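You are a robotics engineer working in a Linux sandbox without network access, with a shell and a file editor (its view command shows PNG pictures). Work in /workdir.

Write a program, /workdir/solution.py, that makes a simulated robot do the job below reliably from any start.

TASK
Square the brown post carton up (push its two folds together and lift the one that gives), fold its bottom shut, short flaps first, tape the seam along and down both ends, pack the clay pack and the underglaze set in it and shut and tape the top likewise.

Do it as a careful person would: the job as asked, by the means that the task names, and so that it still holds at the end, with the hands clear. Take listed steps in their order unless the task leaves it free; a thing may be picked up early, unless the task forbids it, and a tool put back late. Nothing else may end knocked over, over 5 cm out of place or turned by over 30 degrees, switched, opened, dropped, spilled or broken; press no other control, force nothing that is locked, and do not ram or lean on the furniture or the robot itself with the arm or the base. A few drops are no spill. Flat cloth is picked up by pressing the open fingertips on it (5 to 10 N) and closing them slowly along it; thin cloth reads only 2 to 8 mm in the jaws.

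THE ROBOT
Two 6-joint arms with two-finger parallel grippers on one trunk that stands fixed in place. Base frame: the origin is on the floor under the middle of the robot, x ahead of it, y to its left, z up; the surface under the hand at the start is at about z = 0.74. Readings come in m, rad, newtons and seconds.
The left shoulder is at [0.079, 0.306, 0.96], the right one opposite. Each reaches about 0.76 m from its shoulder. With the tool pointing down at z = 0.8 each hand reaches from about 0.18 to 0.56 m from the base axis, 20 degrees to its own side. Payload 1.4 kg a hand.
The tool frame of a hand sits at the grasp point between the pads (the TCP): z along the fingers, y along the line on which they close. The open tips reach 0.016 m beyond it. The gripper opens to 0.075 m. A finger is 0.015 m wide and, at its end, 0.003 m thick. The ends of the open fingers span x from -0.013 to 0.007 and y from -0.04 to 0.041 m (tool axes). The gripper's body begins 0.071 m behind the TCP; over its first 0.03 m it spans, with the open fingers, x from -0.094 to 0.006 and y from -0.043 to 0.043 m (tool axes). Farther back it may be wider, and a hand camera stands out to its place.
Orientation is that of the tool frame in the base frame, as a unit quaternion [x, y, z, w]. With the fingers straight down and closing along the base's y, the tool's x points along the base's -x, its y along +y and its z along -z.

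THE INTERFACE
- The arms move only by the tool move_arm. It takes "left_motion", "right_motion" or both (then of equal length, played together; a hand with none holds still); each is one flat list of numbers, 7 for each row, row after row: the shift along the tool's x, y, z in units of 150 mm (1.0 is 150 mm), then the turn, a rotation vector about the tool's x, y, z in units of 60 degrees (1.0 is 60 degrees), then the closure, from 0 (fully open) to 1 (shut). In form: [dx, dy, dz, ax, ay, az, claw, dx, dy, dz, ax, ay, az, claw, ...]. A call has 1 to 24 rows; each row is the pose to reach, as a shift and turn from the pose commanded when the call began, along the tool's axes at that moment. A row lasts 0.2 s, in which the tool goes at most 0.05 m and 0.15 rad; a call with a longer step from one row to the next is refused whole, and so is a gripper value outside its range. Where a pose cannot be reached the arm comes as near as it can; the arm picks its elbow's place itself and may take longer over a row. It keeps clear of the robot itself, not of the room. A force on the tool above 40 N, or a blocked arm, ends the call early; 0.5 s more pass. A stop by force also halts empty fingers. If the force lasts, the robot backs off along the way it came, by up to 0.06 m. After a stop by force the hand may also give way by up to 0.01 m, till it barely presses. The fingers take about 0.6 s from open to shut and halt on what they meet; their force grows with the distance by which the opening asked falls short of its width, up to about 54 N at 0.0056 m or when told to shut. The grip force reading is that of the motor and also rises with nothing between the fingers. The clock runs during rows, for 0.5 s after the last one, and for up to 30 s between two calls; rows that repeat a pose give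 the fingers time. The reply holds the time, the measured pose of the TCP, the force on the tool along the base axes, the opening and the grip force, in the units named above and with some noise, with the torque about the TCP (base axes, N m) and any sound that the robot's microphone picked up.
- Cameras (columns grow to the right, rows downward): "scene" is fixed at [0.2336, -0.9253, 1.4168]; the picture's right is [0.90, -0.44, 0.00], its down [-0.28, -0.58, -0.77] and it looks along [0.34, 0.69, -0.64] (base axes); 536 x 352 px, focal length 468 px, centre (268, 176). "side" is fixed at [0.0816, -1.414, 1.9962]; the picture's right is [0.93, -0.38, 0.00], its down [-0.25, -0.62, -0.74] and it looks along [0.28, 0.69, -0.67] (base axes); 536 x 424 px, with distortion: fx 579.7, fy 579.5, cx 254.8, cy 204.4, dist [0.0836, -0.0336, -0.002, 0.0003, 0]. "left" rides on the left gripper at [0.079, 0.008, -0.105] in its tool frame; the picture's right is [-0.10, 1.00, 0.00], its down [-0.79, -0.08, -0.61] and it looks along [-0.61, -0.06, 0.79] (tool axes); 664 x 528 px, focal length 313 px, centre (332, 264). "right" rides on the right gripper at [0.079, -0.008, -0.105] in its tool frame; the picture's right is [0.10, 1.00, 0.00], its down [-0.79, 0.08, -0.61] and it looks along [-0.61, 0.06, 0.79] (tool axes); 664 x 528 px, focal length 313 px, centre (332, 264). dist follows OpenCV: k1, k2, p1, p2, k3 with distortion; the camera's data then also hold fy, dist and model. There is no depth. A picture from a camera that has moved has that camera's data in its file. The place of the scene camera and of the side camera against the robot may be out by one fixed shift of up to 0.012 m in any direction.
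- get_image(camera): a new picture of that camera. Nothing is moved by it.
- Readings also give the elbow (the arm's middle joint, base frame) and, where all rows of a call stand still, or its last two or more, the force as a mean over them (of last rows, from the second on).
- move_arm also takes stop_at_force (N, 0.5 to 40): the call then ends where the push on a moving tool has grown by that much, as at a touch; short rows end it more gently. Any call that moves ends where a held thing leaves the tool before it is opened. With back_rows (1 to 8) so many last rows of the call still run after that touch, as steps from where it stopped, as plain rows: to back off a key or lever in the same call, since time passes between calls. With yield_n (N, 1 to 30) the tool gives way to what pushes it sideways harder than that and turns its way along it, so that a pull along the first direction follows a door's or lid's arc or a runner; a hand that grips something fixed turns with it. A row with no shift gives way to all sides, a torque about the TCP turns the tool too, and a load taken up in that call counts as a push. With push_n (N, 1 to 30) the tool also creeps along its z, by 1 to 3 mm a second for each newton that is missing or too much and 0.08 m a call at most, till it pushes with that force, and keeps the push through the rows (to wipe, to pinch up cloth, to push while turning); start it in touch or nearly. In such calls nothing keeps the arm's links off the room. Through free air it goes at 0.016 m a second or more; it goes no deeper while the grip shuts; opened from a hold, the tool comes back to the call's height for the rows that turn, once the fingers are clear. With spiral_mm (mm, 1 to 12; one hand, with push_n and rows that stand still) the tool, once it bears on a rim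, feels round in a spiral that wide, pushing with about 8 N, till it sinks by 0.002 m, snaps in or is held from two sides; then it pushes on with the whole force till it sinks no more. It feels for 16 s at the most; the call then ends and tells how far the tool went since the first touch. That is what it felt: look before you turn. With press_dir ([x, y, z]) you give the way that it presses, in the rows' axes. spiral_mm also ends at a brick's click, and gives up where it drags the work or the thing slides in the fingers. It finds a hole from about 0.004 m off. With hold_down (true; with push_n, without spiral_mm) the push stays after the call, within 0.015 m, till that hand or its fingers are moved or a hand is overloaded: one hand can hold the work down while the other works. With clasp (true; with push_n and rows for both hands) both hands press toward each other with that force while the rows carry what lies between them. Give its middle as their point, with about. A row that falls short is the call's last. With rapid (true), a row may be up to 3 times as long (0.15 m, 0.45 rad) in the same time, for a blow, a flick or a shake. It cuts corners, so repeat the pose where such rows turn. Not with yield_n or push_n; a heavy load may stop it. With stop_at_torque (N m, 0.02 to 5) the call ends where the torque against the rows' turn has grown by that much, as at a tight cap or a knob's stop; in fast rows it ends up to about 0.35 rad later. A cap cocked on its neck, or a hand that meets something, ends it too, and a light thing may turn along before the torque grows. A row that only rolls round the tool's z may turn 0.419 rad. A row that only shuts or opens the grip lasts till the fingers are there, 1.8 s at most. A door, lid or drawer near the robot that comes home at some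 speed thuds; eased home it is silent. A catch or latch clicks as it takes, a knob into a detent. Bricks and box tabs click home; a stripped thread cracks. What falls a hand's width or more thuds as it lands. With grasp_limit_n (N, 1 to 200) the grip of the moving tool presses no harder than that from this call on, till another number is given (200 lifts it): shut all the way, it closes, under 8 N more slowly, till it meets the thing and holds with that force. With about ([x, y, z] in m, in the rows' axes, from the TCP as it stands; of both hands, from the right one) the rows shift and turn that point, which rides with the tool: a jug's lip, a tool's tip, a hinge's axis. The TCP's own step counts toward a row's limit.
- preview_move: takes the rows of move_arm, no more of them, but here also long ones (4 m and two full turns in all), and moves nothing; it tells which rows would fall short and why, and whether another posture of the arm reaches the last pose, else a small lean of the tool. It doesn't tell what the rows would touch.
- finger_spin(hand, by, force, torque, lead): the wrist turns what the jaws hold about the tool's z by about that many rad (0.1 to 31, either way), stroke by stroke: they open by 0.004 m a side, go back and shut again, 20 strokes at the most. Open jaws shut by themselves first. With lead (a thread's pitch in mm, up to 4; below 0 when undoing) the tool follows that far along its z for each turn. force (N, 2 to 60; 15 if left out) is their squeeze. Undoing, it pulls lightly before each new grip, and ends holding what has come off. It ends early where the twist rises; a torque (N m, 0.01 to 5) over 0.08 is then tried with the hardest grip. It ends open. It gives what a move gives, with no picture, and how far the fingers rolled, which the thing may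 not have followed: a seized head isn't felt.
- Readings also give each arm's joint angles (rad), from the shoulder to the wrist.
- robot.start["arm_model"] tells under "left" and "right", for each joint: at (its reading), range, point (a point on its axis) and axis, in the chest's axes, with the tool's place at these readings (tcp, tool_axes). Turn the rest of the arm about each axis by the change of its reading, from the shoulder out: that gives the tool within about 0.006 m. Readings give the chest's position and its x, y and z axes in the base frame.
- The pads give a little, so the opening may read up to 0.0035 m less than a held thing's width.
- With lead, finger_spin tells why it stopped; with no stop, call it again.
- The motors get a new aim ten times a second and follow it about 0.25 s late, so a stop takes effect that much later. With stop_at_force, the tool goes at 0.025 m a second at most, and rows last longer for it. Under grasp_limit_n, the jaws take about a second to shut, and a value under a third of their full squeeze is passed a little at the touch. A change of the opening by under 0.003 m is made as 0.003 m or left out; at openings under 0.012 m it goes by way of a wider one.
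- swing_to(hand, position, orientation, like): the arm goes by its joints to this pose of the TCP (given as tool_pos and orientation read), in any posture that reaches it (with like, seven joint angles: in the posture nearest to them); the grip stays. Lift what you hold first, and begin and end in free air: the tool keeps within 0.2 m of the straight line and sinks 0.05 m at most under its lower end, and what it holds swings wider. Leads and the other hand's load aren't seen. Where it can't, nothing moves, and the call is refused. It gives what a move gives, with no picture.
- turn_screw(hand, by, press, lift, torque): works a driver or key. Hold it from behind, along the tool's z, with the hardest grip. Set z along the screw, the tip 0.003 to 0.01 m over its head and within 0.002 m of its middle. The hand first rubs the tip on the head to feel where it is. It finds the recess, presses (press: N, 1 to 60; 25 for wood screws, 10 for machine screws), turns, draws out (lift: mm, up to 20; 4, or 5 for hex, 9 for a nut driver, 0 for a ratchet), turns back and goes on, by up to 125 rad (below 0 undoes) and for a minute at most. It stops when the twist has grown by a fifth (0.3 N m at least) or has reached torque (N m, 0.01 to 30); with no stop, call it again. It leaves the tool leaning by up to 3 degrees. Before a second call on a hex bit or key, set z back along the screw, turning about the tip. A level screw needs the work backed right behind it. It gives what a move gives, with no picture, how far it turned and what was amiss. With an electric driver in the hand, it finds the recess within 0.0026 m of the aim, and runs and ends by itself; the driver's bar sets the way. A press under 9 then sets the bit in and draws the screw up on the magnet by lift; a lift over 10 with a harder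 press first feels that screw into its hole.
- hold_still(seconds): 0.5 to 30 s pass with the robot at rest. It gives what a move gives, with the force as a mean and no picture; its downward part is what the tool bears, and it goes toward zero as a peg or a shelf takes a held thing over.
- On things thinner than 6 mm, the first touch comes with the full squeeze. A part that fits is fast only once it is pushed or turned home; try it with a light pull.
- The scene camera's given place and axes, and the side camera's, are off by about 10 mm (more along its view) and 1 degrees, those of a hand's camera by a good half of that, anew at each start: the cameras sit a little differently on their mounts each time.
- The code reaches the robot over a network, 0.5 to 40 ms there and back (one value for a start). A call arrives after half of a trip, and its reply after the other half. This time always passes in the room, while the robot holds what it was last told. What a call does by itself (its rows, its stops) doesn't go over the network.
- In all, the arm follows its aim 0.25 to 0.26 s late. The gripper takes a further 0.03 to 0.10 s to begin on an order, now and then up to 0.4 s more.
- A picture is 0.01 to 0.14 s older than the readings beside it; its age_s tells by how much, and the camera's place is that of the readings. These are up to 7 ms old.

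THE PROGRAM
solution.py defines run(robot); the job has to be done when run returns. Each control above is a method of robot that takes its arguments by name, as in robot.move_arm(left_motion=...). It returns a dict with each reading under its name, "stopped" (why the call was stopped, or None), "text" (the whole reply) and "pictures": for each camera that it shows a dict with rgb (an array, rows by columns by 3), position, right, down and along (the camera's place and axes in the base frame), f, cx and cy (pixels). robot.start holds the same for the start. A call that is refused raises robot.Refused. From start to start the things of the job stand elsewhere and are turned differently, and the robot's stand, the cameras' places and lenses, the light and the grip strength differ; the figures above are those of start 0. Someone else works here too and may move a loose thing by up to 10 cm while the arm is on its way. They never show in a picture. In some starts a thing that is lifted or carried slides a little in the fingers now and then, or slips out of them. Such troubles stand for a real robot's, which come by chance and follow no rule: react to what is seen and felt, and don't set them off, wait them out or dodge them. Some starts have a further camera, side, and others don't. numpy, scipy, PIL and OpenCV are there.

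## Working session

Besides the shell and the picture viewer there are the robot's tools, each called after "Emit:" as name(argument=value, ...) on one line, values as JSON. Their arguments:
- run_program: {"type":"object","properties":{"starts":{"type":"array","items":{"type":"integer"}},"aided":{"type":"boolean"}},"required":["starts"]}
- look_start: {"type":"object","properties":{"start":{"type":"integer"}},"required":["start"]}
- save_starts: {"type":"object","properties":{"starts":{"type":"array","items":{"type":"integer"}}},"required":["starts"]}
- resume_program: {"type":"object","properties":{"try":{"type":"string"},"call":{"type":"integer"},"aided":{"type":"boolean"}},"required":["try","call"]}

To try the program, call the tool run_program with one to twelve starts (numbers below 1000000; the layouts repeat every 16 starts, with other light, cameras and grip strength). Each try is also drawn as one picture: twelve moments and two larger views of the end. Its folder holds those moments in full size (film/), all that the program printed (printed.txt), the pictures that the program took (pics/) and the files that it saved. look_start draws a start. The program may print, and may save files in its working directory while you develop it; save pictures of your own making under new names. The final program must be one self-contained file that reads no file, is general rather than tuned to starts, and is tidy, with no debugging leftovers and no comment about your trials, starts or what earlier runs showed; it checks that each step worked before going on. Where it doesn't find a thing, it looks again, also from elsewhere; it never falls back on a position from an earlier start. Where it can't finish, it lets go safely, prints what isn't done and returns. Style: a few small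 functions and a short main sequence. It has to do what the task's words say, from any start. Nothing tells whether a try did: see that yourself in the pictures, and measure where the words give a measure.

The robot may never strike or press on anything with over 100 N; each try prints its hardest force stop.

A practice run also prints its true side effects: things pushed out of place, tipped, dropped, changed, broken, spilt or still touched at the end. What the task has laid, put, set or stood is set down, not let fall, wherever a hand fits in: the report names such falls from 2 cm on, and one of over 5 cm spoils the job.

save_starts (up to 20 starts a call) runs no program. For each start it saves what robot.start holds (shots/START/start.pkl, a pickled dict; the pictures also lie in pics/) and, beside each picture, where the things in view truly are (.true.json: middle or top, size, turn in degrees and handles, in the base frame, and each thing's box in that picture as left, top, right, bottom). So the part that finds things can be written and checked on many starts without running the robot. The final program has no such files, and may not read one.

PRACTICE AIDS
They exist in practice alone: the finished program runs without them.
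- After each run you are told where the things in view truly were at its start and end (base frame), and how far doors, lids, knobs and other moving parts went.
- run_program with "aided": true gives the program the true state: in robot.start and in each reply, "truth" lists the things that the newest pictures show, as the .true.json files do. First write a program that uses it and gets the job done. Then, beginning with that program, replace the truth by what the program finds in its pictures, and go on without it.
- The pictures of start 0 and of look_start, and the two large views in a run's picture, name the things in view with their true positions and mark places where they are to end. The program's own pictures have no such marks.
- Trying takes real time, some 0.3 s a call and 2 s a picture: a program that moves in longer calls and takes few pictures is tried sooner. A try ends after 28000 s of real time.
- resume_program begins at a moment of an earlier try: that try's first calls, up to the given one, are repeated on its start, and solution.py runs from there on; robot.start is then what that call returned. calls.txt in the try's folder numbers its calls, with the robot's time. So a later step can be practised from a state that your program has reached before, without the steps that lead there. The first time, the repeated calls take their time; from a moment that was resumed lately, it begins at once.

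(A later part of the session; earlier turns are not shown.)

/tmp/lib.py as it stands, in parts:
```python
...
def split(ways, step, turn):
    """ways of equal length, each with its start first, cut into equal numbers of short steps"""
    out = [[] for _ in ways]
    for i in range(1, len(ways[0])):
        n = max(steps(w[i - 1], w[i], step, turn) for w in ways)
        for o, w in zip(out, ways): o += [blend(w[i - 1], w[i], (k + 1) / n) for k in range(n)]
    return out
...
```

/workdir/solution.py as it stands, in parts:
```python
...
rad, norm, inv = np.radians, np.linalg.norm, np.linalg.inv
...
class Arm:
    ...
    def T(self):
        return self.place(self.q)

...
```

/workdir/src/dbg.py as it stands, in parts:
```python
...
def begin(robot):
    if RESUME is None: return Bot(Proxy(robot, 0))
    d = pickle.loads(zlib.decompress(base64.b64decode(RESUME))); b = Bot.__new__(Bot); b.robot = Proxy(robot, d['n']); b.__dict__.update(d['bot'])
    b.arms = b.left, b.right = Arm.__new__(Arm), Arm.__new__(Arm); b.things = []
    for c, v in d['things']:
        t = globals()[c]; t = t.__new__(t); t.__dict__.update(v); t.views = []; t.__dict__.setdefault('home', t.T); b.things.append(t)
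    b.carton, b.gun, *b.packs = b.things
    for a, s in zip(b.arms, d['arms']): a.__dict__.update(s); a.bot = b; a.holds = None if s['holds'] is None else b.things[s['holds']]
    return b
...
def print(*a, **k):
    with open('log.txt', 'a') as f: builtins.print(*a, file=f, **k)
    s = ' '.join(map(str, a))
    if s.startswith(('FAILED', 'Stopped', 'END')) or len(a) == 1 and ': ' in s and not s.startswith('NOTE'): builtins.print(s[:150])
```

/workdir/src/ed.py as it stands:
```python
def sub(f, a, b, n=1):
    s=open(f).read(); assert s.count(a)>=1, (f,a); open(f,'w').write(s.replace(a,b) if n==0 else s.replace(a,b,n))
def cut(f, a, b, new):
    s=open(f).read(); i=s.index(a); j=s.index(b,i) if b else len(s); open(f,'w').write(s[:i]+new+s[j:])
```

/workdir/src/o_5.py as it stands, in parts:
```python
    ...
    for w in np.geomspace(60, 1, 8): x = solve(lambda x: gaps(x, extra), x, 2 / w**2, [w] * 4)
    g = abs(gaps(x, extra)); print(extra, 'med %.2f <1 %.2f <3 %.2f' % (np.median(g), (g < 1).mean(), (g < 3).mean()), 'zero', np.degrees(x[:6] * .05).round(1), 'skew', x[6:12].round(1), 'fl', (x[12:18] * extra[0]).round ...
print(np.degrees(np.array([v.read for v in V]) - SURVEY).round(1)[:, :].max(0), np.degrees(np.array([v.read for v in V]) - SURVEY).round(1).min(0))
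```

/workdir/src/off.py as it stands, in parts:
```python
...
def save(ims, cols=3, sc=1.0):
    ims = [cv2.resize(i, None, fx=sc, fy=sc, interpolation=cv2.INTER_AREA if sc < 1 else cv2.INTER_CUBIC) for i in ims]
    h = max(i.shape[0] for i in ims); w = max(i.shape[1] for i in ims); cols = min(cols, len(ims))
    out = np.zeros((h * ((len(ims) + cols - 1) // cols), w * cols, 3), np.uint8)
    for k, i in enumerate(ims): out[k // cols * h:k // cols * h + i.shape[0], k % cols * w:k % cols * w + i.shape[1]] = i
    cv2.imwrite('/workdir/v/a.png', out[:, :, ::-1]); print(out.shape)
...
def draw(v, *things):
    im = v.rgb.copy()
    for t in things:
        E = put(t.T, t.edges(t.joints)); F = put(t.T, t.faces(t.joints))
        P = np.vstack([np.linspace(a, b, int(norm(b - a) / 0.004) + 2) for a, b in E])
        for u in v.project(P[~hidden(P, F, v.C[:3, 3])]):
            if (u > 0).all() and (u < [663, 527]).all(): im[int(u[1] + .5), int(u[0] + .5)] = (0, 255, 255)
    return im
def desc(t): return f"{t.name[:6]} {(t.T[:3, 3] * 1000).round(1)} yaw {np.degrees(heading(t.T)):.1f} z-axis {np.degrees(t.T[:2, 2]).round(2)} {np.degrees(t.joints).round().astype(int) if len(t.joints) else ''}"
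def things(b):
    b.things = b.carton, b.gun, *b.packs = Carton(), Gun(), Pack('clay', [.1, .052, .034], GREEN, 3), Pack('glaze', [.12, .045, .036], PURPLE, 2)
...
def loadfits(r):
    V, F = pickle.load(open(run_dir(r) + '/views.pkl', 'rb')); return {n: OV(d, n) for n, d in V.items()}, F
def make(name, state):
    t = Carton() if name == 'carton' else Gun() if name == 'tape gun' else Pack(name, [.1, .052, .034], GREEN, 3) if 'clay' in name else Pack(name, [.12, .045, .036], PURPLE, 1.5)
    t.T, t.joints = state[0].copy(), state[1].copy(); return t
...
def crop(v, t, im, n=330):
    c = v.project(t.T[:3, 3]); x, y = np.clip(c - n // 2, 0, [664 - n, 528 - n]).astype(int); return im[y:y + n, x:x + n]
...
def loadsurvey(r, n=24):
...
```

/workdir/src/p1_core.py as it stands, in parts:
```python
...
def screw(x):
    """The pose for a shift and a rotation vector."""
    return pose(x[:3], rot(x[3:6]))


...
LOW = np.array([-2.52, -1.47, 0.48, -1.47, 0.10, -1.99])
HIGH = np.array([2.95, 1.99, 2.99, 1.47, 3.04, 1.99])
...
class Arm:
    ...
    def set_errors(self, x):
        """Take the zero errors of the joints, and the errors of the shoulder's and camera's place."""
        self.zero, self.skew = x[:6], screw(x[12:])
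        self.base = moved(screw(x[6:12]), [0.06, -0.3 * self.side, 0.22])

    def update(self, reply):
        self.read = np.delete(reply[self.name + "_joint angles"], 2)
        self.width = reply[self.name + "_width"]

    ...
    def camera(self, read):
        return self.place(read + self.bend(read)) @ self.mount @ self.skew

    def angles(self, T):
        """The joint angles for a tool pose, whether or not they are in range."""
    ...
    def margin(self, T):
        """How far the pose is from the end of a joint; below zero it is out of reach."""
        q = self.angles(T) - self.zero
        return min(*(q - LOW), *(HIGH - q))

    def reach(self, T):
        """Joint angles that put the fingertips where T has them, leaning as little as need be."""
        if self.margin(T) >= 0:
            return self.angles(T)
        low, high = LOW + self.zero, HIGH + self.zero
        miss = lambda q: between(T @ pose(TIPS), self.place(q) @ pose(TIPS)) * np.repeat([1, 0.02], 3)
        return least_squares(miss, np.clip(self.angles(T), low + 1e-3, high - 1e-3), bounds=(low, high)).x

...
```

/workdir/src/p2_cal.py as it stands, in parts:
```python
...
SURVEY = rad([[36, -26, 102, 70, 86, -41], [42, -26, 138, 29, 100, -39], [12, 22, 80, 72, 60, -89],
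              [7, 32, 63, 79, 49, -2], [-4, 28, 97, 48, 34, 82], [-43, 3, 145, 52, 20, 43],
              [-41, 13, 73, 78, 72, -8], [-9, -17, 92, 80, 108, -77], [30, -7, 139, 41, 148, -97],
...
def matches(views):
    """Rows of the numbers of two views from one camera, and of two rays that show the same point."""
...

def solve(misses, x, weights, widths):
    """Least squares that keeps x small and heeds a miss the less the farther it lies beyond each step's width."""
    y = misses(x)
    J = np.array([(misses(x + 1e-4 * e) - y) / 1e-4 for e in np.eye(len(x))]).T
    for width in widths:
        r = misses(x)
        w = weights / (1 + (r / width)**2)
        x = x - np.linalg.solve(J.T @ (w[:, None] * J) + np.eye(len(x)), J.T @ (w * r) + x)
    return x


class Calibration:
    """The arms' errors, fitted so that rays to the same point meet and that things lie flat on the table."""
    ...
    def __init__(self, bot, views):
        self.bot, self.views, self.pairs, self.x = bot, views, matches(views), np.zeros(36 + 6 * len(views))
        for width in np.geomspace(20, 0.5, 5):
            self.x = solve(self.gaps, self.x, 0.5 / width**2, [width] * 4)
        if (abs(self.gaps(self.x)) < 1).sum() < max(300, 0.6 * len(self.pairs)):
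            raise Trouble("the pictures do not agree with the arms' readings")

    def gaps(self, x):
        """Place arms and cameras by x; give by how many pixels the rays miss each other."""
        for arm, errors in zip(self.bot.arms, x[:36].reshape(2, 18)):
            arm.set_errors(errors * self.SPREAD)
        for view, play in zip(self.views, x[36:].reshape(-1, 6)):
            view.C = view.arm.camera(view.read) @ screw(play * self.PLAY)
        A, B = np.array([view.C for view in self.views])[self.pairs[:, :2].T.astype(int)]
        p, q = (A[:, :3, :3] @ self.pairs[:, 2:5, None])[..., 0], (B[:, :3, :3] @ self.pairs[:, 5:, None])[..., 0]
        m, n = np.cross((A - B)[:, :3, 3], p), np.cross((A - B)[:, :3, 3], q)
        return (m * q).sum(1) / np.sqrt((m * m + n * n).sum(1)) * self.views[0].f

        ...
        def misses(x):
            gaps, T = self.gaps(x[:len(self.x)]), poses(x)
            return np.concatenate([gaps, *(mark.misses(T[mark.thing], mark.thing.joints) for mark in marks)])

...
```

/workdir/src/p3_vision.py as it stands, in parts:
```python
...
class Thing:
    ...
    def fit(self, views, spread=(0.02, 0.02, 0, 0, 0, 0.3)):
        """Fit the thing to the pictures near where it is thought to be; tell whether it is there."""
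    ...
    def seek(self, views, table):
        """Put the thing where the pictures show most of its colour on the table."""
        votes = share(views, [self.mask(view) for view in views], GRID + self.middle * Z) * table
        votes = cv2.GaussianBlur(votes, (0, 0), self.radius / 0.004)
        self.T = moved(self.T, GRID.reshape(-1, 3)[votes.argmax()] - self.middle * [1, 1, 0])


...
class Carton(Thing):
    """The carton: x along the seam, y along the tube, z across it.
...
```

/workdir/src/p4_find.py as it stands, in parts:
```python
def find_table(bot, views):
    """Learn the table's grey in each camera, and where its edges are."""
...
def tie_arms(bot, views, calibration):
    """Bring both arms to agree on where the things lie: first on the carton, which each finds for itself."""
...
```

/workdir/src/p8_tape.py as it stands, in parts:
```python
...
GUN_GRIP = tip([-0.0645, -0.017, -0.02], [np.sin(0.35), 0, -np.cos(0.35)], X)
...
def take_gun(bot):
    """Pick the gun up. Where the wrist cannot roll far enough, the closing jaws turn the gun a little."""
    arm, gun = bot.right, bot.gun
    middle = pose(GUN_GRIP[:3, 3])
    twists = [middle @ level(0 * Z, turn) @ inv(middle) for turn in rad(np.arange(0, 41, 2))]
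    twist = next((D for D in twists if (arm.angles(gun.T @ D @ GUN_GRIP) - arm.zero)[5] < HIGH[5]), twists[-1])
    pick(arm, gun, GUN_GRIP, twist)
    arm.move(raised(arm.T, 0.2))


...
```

```bash
cd /workdir/src; cat > o_6.py <<'EOF'
from off import *
b, V = loadsurvey(sys.argv[1]); k = int(sys.argv[2]); V = V[k::2]; arm = b.arms[k]; P0 = matches(V)
def gaps(x, P):
    I = P[:, :2].T.astype(int); z, sk = x[:6] * 0.05, x[6:12] * np.repeat([0.005, 0.01], 3)
    arm.set_errors(np.r_[z, np.zeros(6), sk]); C = [arm.camera(v.read) for v in V]
    A, B = np.array(C)[I]
    p, q = (A[:, :3, :3] @ P[:, 2:5, None])[..., 0], (B[:, :3, :3] @ P[:, 5:, None])[..., 0]
    m, n = np.cross((A - B)[:, :3, 3], p), np.cross((A - B)[:, :3, 3], q)
    return (m * q).sum(1) / np.sqrt((m * m + n * n).sum(1)) * 313
for out in [[k] for k in range(12)] + [[3, 5], [3, 4, 5], [0, 1, 2, 3, 4, 5], [6, 7, 8, 9]]:
    P = P0[~np.isin(P0[:, :2], out).any(1)]; x = np.zeros(12)
    for w in np.geomspace(60, 0.7, 7): x = solve(lambda x: gaps(x, P), x, 1 / w**2, [w] * 3)
    g = abs(gaps(x, P)); print(out, 'med %.2f <1 %.2f <3 %.2f' % (np.median(g), (g < 1).mean(), (g < 3).mean()), 'zero', np.degrees(x[:6] * .05).round(1), 'skew', x[6:12].round(1))
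EOF
python3 o_6.py 059_start3 1
```

```text
[0] med 1.76 <1 0.35 <3 0.67 zero [ 0.   5.8  4.7  4.7 -0.7  0.7] skew [ 0.7  0.3 -2.5 -3.1 -0.5 -0.5]
[1] med 1.37 <1 0.40 <3 0.69 zero [ 0.   6.4  4.7  4.6 -0.7  0.3] skew [ 0.9  0.2 -2.2 -3.3 -0.7 -0.8]
[2] med 1.41 <1 0.37 <3 0.73 zero [-0.   7.2  3.6  5.  -0.5  1.1] skew [ 0.4  0.7 -3.  -3.2 -0.  -0. ]
[3] med 1.60 <1 0.38 <3 0.67 zero [-0.   8.3  2.6  4.  -1.5 -0.2] skew [ 0.  -0.5 -1.7 -2.1 -1.1 -0.9]
[4] med 1.36 <1 0.41 <3 0.69 zero [ 0.   5.2  4.   4.5 -2.  -0.2] skew [-0.4 -1.3 -0.3 -2.1 -1.4 -1. ]
[5] med 0.41 <1 0.78 <3 0.94 zero [-0.   0.2  0.3  9.2 -2.1 -2. ] skew [-0.5 -0.2  0.4 -0.7 -0.1 -0.1]
[6] med 1.24 <1 0.43 <3 0.75 zero [-0.  10.1  1.   5.6  0.2  0.4] skew [ 0.4 -0.2 -3.  -3.9  0.  -0. ]
[7] med 1.36 <1 0.40 <3 0.70 zero [ 0.   6.2  3.9  4.  -1.3  0.8] skew [ 0.7  0.2 -2.  -1.7 -1.1 -1. ]
[8] med 0.96 <1 0.52 <3 0.79 zero [-0.   3.1  8.   3.4 -1.2 -0.3] skew [ 1.9  1.5 -1.7 -1.8 -1.6 -1.9]
[9] med 1.92 <1 0.36 <3 0.63 zero [-0.   6.7  3.   4.9 -1.1  1.1] skew [ 0.   0.6 -1.7 -2.  -0.7 -0.5]
[10] med 1.01 <1 0.50 <3 0.82 zero [-0.   7.1  1.5  7.1  0.  -0.9] skew [ 0.4  1.1  0.4 -1.8 -0.9 -0.9]
[11] med 1.15 <1 0.46 <3 0.78 zero [ 0.   7.2  3.   6.  -0.4  1.3] skew [-0.1  1.  -2.8 -3.   0.2  0.3]
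[3, 5] med 0.54 <1 0.74 <3 0.95 zero [-0.   3.3 -0.3  8.6 -2.1 -2.1] skew [-1.5 -0.8  0.1 -1.6  0.5  0.7]
[3, 4, 5] med 0.50 <1 0.79 <3 0.95 zero [ 0.   2.6  0.5  8.2 -2.  -2. ] skew [-1.9 -1.  -0.1 -2.   0.7  1. ]
[0, 1, 2, 3, 4, 5] med 0.22 <1 0.91 <3 0.94 zero [-0.  -0.   0.7  9.  -2.1 -1.9] skew [-0.5 -0.1  0.4 -0.6 -0.2 -0.2]
[6, 7, 8, 9] med 1.06 <1 0.49 <3 0.79 zero [ 0.   9.4  0.4  7.1  0.5 -1.6] skew [ 0.6 -0.3  0.2 -3.5 -0.7 -0.9]
```

```bash
cd /workdir/src; cat > e.py <<'EOF'
from ed import *
sub('p2_cal.py', 'def solve(misses, x, weights, widths):', 'def solve(misses, x, weights, widths, tight=np.ones_like):')
sub('p2_cal.py', '''        r = misses(x)
        w = weights / (1 + (r / width)**2)
        x = x - np.linalg.solve(J.T @ (w[:, None] * J) + np.eye(len(x)), J.T @ (w * r) + x)''', '''        r, k = misses(x), tight(x)
        w = weights / (1 + (r / width)**2)
        x = x - np.linalg.solve(J.T @ (w[:, None] * J) + np.diag(k), J.T @ (w * r) + k * x)''')
sub('p2_cal.py', '''        for width in np.geomspace(20, 0.5, 5):
            self.x = solve(self.gaps, self.x, 0.5 / width**2, [width] * 4)
''', '''        for width, self.loose in (20, 5), (6, 5), (2, 5), (1, 3), (0.5, 1.5), (0.5, 0.7):
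            self.x = solve(self.gaps, self.x, 0.5 / width**2, [width] * 5, self.tight)
''')
sub('p2_cal.py', '''    def gaps(self, x):''', '''    def tight(self, x):
        """How firmly each part of x is held to zero. A view that strays far from the readings is let go."""
        k, plays = np.ones_like(x), slice(36, len(self.x))
        k[plays] = np.repeat(1 / (self.loose**2 + 0.7 * (x[plays].reshape(-1, 6)**2).mean(1)), 6)
        return k

    def gaps(self, x):''')
sub('p2_cal.py', "weights, widths)\n        misses(x)", "weights, widths, self.tight)\n        misses(x)")
sub('p2_cal.py', "[7, 32, 63, 79, 49, -2]", "[7, 32, 66, 70, 49, -2]")
sub('p2_cal.py', "[-43, 3, 145, 52, 20, 43]", "[-43, 5, 137, 50, 29, 43]")
sub('p1_core.py', '''        self.zero, self.skew = x[:6], screw(x[12:])
''', '''        self.zero, self.skew = x[:6], screw(x[12:])
        self.low, self.high = LOW + np.maximum(self.zero, 0), HIGH + np.minimum(self.zero, 0)
''')
sub('p1_core.py', '''        q = self.angles(T) - self.zero
        return min(*(q - LOW), *(HIGH - q))''', '''        q = self.angles(T)
        return min(*(q - self.low), *(self.high - q))''')
sub('p1_core.py', '''        low, high = LOW + self.zero, HIGH + self.zero
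''', '')
sub('p1_core.py', "np.clip(self.angles(T), low + 1e-3, high - 1e-3), bounds=(low, high)).x", "np.clip(self.angles(T), self.low + 1e-3, self.high - 1e-3), bounds=(self.low, self.high)).x")
sub('p8_tape.py', "(arm.angles(gun.T @ D @ GUN_GRIP) - arm.zero)[5] < HIGH[5]", "arm.angles(gun.T @ D @ GUN_GRIP)[5] < arm.high[5]")
sub('dbg.py', "a.__dict__.update(s); a.bot = b;", "a.__dict__.update(s); a.bot = b; a.low, a.high = LOW + np.maximum(a.zero, 0), HIGH + np.minimum(a.zero, 0);")
EOF
python3 e.py; (python3 o_2.py 059_start3 059_start2 | cut -c1-330 > /tmp/a.txt &  python3 o_2.py 059_start0 059_start6 | cut -c1-330; wait; cat /tmp/a.txt)
```

```text
059_start0 time 61 front 0.354 0.268 [('tape', np.float64(0.79), np.float64(0.76)), ('clay', np.float64(0.87), np.float64(0.72)), ('unde', np.float64(0.92), np.float64(0.46))]
    left [ 0.5 -1.   0.8 -3.1  1.9 -3.6] [ 54. 299. 223.] [-0.1 -0.  -0.2]
    right [ 0.4 -1.   0.   0.7  1.8  2.4] [  66. -299.  218.] [0.2 0.1 0.2]
   cl2 [3 2]/[12 -3] s0.75; cl2 [1 3]/[12 -3] s0.73; cl2 [-1  4]/[12 -2] s0.65; cl1 [2 2]/[2 7] s0.61; cl1 [2 8]/[11 -4] s0.68; un2 [6 2]/[15  2] s0.61; un2 [2 3]/[13  0] s0.66; un2 [0 3]/[15  1] s0.64; un2 [0 4]/[13  2] s0.66; un2 [2 4]/[13  1] s0.68; 
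059_start6 time 46 front 0.302 0.42 [('tape', np.float64(0.84), np.float64(0.75)), ('clay', np.float64(0.93), np.float64(0.84)), ('unde', np.float64(0.91), np.float64(0.87))]
    left [-0.1  0.   0.6  1.5 -1.1 -3.1] [ 70. 302. 220.] [ 0.  -0.8  0. ]
    right [ 0.1 -0.1  0.  -2.5 -0.9 -3.3] [  52. -302.  222.] [ 0.2 -0.2  0. ]
   cl1 [1 1]/[-3  0] s0.47; cl1 [0 2]/[-3  0] s0.86; un1 [ 7 -2]/[ 4 -3] s0.70; un2 [-3  2]/[-4  2] s0.76; un1 [4 0]/[ 2 -1] s0.75; un2 [-3  4]/[-4  3] s0.71; un1 [2 1]/[ 0 -1] s0.62; un1 [-1  4]/[-1  2] s0.71; ca2 [-2 -3]/[-5 -1] s0.66; ca2 [-4  1]/[-4  1] s0.21; ca2 [-2  1]/[-5  1] s0.63; ca2 [ 0 -4]/[-4 -1] s0.55; ca2 [-1 -2]
059_start3 the tape gun was not found [('cart', 0, 0), ('tape', np.float64(0.96), np.float64(0.25)), ('clay', 0, 0), ('unde', 0, 0)]
059_start2 time 53 front 0.25 0.268 [('tape', np.float64(0.76), np.float64(0.81)), ('clay', np.float64(0.91), np.float64(0.8)), ('unde', np.float64(0.93), np.float64(0.85))]
    left [ 0.2  0.3  0.3  0.6 -0.5  6.4] [ 66. 306. 225.] [ 0.3 -0.7 -0.1]
    right [ 0.3  0.6  0.9 -2.9  1.1  3.3] [  55. -305.  230.] [ 0.2 -0.7  0.1]
   
```

```bash
cd /workdir/src; cat > o_4.py <<'EOF'
from off import *
b, V = loadsurvey(sys.argv[1]); things(b); t0 = time.time()
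def show(tag):
    print(tag, round(time.time() - t0))
    for arm in b.arms: print('   ', arm.name, np.degrees(arm.zero).round(1), (arm.base[:3, 3] * 1000).round(), np.degrees(Rotation.from_matrix(arm.base[:3, :3]).as_rotvec()).round(1))
    print('   play', norm(c.x[36:].reshape(-1, 6), axis=1).round(1), (abs(c.gaps(c.x)) < 1).mean())
c = Calibration(b, V); show('own')
find_table(b, V)
for k in (0, 1):
    t = Carton(); t.least_fill = 0.5; t.least_sharp = 0.1; t.seek(V[k::2], b.table); t.fit(V[k::2], [0.03, 0.03, 0.02, 0.03, 0.03, 0.8]); print('   ', k, f'f{t.filled:.2f} s{t.sharp:.2f}', desc(t))
try: tie_arms(b, V, c)
except Trouble as e: print(e)
show('tied'); print([desc(t) for t in b.things])
g = b.gun; g.least_sharp = 0; g.fit(V, [0.03, 0.03, 0, 0, 0, 0.8]); print(desc(g), g.filled, g.sharp)
save([draw(v, b.carton, g) for v in [V[k] for k in (13, 15, 17, 21, 8, 10)]], 3, 0.66)
EOF
python3 o_4.py 059_start3
```

```text
own 19
    left [ 0.   0.1  0.1  1.7  0.4 -3. ] [ 60. 300. 220.] [ 0.  0. -0.]
    right [ 0.  -0.3  0.2  9.4 -2.  -2. ] [  60. -300.  220.] [-0.  0.  0.]
   play [ 2.1 16.4  0.8  0.7  0.7  0.   0.5  3.   1.   0.5  0.9 51.5  0.4  1.1  0.8  0.4  0.9  1.1  0.   0.7  1.5  0.7  2.2  0.8] 0.9306930693069307
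    0 f0.95 s0.66 carton [ 516.3 -156.6   73. ] yaw -90.0 z-axis [ 1.01 -0.35] [2 0 0 0 0 0 0 0 0]
    1 f0.97 s0.57 carton [ 485.8 -156.    88.4] yaw -90.1 z-axis [-0.41  0.13] [2 0 0 0 0 0 0 0 0]
the tape gun was not found
tied 34
    left [ 0.2  0.   0.1  1.6  0.4 -3. ] [ 43. 301. 214.] [-0.4 -0.9 -0.1]
    right [-0.  -0.5  0.4  9.4 -2.  -1.9] [  74. -301.  212.] [ 0.1  0.5 -0. ]
   play [ 1.9 17.6  0.8  0.9  0.6  0.4  0.5  3.2  1.1  0.5  0.8 50.6  0.5  0.9  0.8  0.4  1.   1.4  0.3  0.6  1.5  1.1  2.   0.6] 0.9312431243124313
['carton [ 498.9 -157.2   78. ] yaw -90.2 z-axis [0. 0.] [2 0 0 0 0 0 0 0 0]', 'tape g [ 477.1 -542.9   29. ] yaw 0.0 z-axis [0. 0.] ', 'clay [ 0.  0. 17.] yaw 0.0 z-axis [0. 0.] ', 'glaze [ 0.  0. 18.] yaw 0.0 z-axis [0. 0.] ']
tape g [ 214.7 -559.1   29. ] yaw -19.5 z-axis [0. 0.]  0.9594356261022927 0.2451328950769761
(696, 1314, 3)
```

View /workdir/v/a.png

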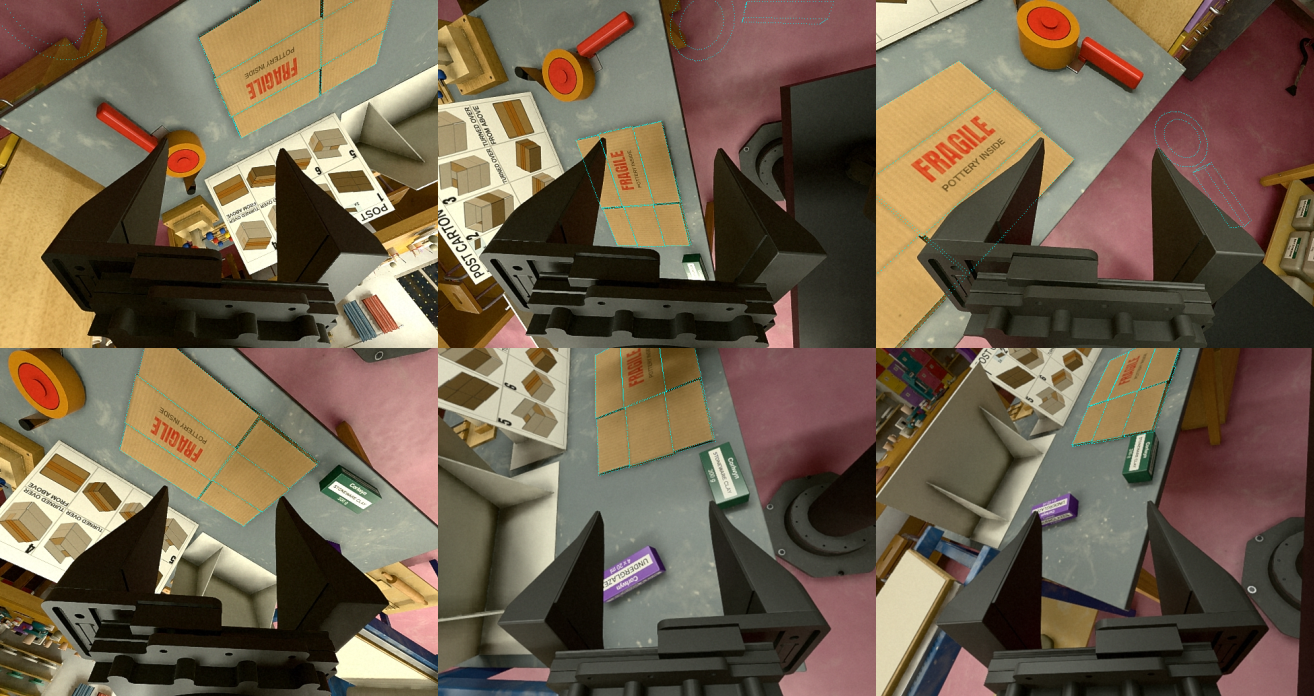

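```bash
cd /workdir/src; cat > o_7.py <<'EOF'
from off import *
ims = []
for r in ['059_start1', '059_start5', '059_start6', '056', '059_start3', '059_start0', '059_start2']:
    V, F = loadfits(r); vs = [V[f[1][-1]] for f in F if f[0] == 'tape gun'] or [v for v in V.values() if v.hand == 'right'][:3] or list(V.values())[:2]
    for v in vs[:2]:
        bal = cv2.blur(v.rgb, (3, 3)) / v.arm.grey; h, s, l = cv2.split(cv2.cvtColor(bal.astype(np.float32), cv2.COLOR_RGB2HSV)); h = (h + 180) % 360 - 180
        m = (abs(h) < 25) & (s > 0.25) & (v.free > 0) & (l > 0.15); H = np.histogram2d(h[m], s[m], [np.arange(-25, 26, 5), np.arange(0.25, 1.01, 0.075)])[0]
        a = m & (h < 12) & (s > 0.62); b = m & (h < 5) & (s < 0.62)
        print(r, v.n, v.hand, 'strong', a.sum(), np.percentile(h[a], [5, 50, 95]).round() if a.any() else '', np.percentile(s[a], [5, 50]).round(2) if a.any() else '', 'weak', b.sum(), np.percentile(h[b], [5, 50, 95]).round() if b.any() else '', np.percentile(s[b], [50, 95]).round(2) if b.any() else '')
for r, ns in ('059_start5', (314, 332, 339)), ('059_start6', (406, 423, 429)):
    V, F = loadfits(r)
    for n in ns:
        f = [f for f in F if f[1][-1] == n][-1]; ims.append(crop(V[n], make(f[0], f[3]), V[n].rgb, 400))
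save(ims, 3, 1)
EOF
python3 o_7.py
```

```text
059_start1 263 right strong 5827 [-1.  5.  9.] [0.65 0.85] weak 22948 [-13.   2.   3.] [0.44 0.57]
059_start1 306 right strong 3781 [1. 4. 8.] [0.65 0.79] weak 12568 [-8. -2.  2.] [0.5  0.58]
059_start5 274 right strong 5158 [3. 5. 7.] [0.63 0.8 ] weak 22842 [-12.  -3.   3.] [0.41 0.59]
059_start5 314 right strong 3486 [-4.  5.  8.] [0.65 0.89] weak 2646 [-11.  -2.   5.] [0.41 0.61]
059_start6 256 right strong 3926 [-4.  5.  9.] [0.64 0.75] weak 9840 [-10.  -7.   1.] [0.3  0.38]
059_start6 272 right strong 5283 [ 4.  7. 11.] [0.64 0.84] weak 25540 [-12.  -3.   4.] [0.4  0.56]
056 638 right strong 5456 [1. 4. 9.] [0.64 0.81] weak 26352 [-14.   2.   3.] [0.41 0.53]
056 688 right strong 3568 [1. 3. 7.] [0.65 0.75] weak 7530 [-9. -3.  3.] [0.41 0.52]
059_start3 112 right strong 3734 [ 0.  8. 11.] [0.64 0.84] weak 51207 [-11.  -9.  -3.] [0.3  0.35]
059_start3 115 right strong 2490 [-4.  6. 12.] [0.62 0.65] weak 28256 [-11. -10.   3.] [0.33 0.56]
059_start0 55 right strong 1142 [-5.  9. 12.] [0.63 0.76] weak 45334 [-12. -10.  -5.] [0.31 0.37]
059_start0 74 right strong 1230 [-7.  9. 12.] [0.63 0.76] weak 45416 [-12. -11.  -6.] [0.31 0.37]
059_start2 3 right strong 767 [ 4.  9. 11.] [0.63 0.69] weak 26296 [-10.  -7.   0.] [0.4 0.5]
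059_start2 6 right strong 440 [ 1.  5. 10.] [0.66 0.85] weak 35741 [-10.  -7.  -2.] [0.4  0.45]
(800, 1200, 3)
```

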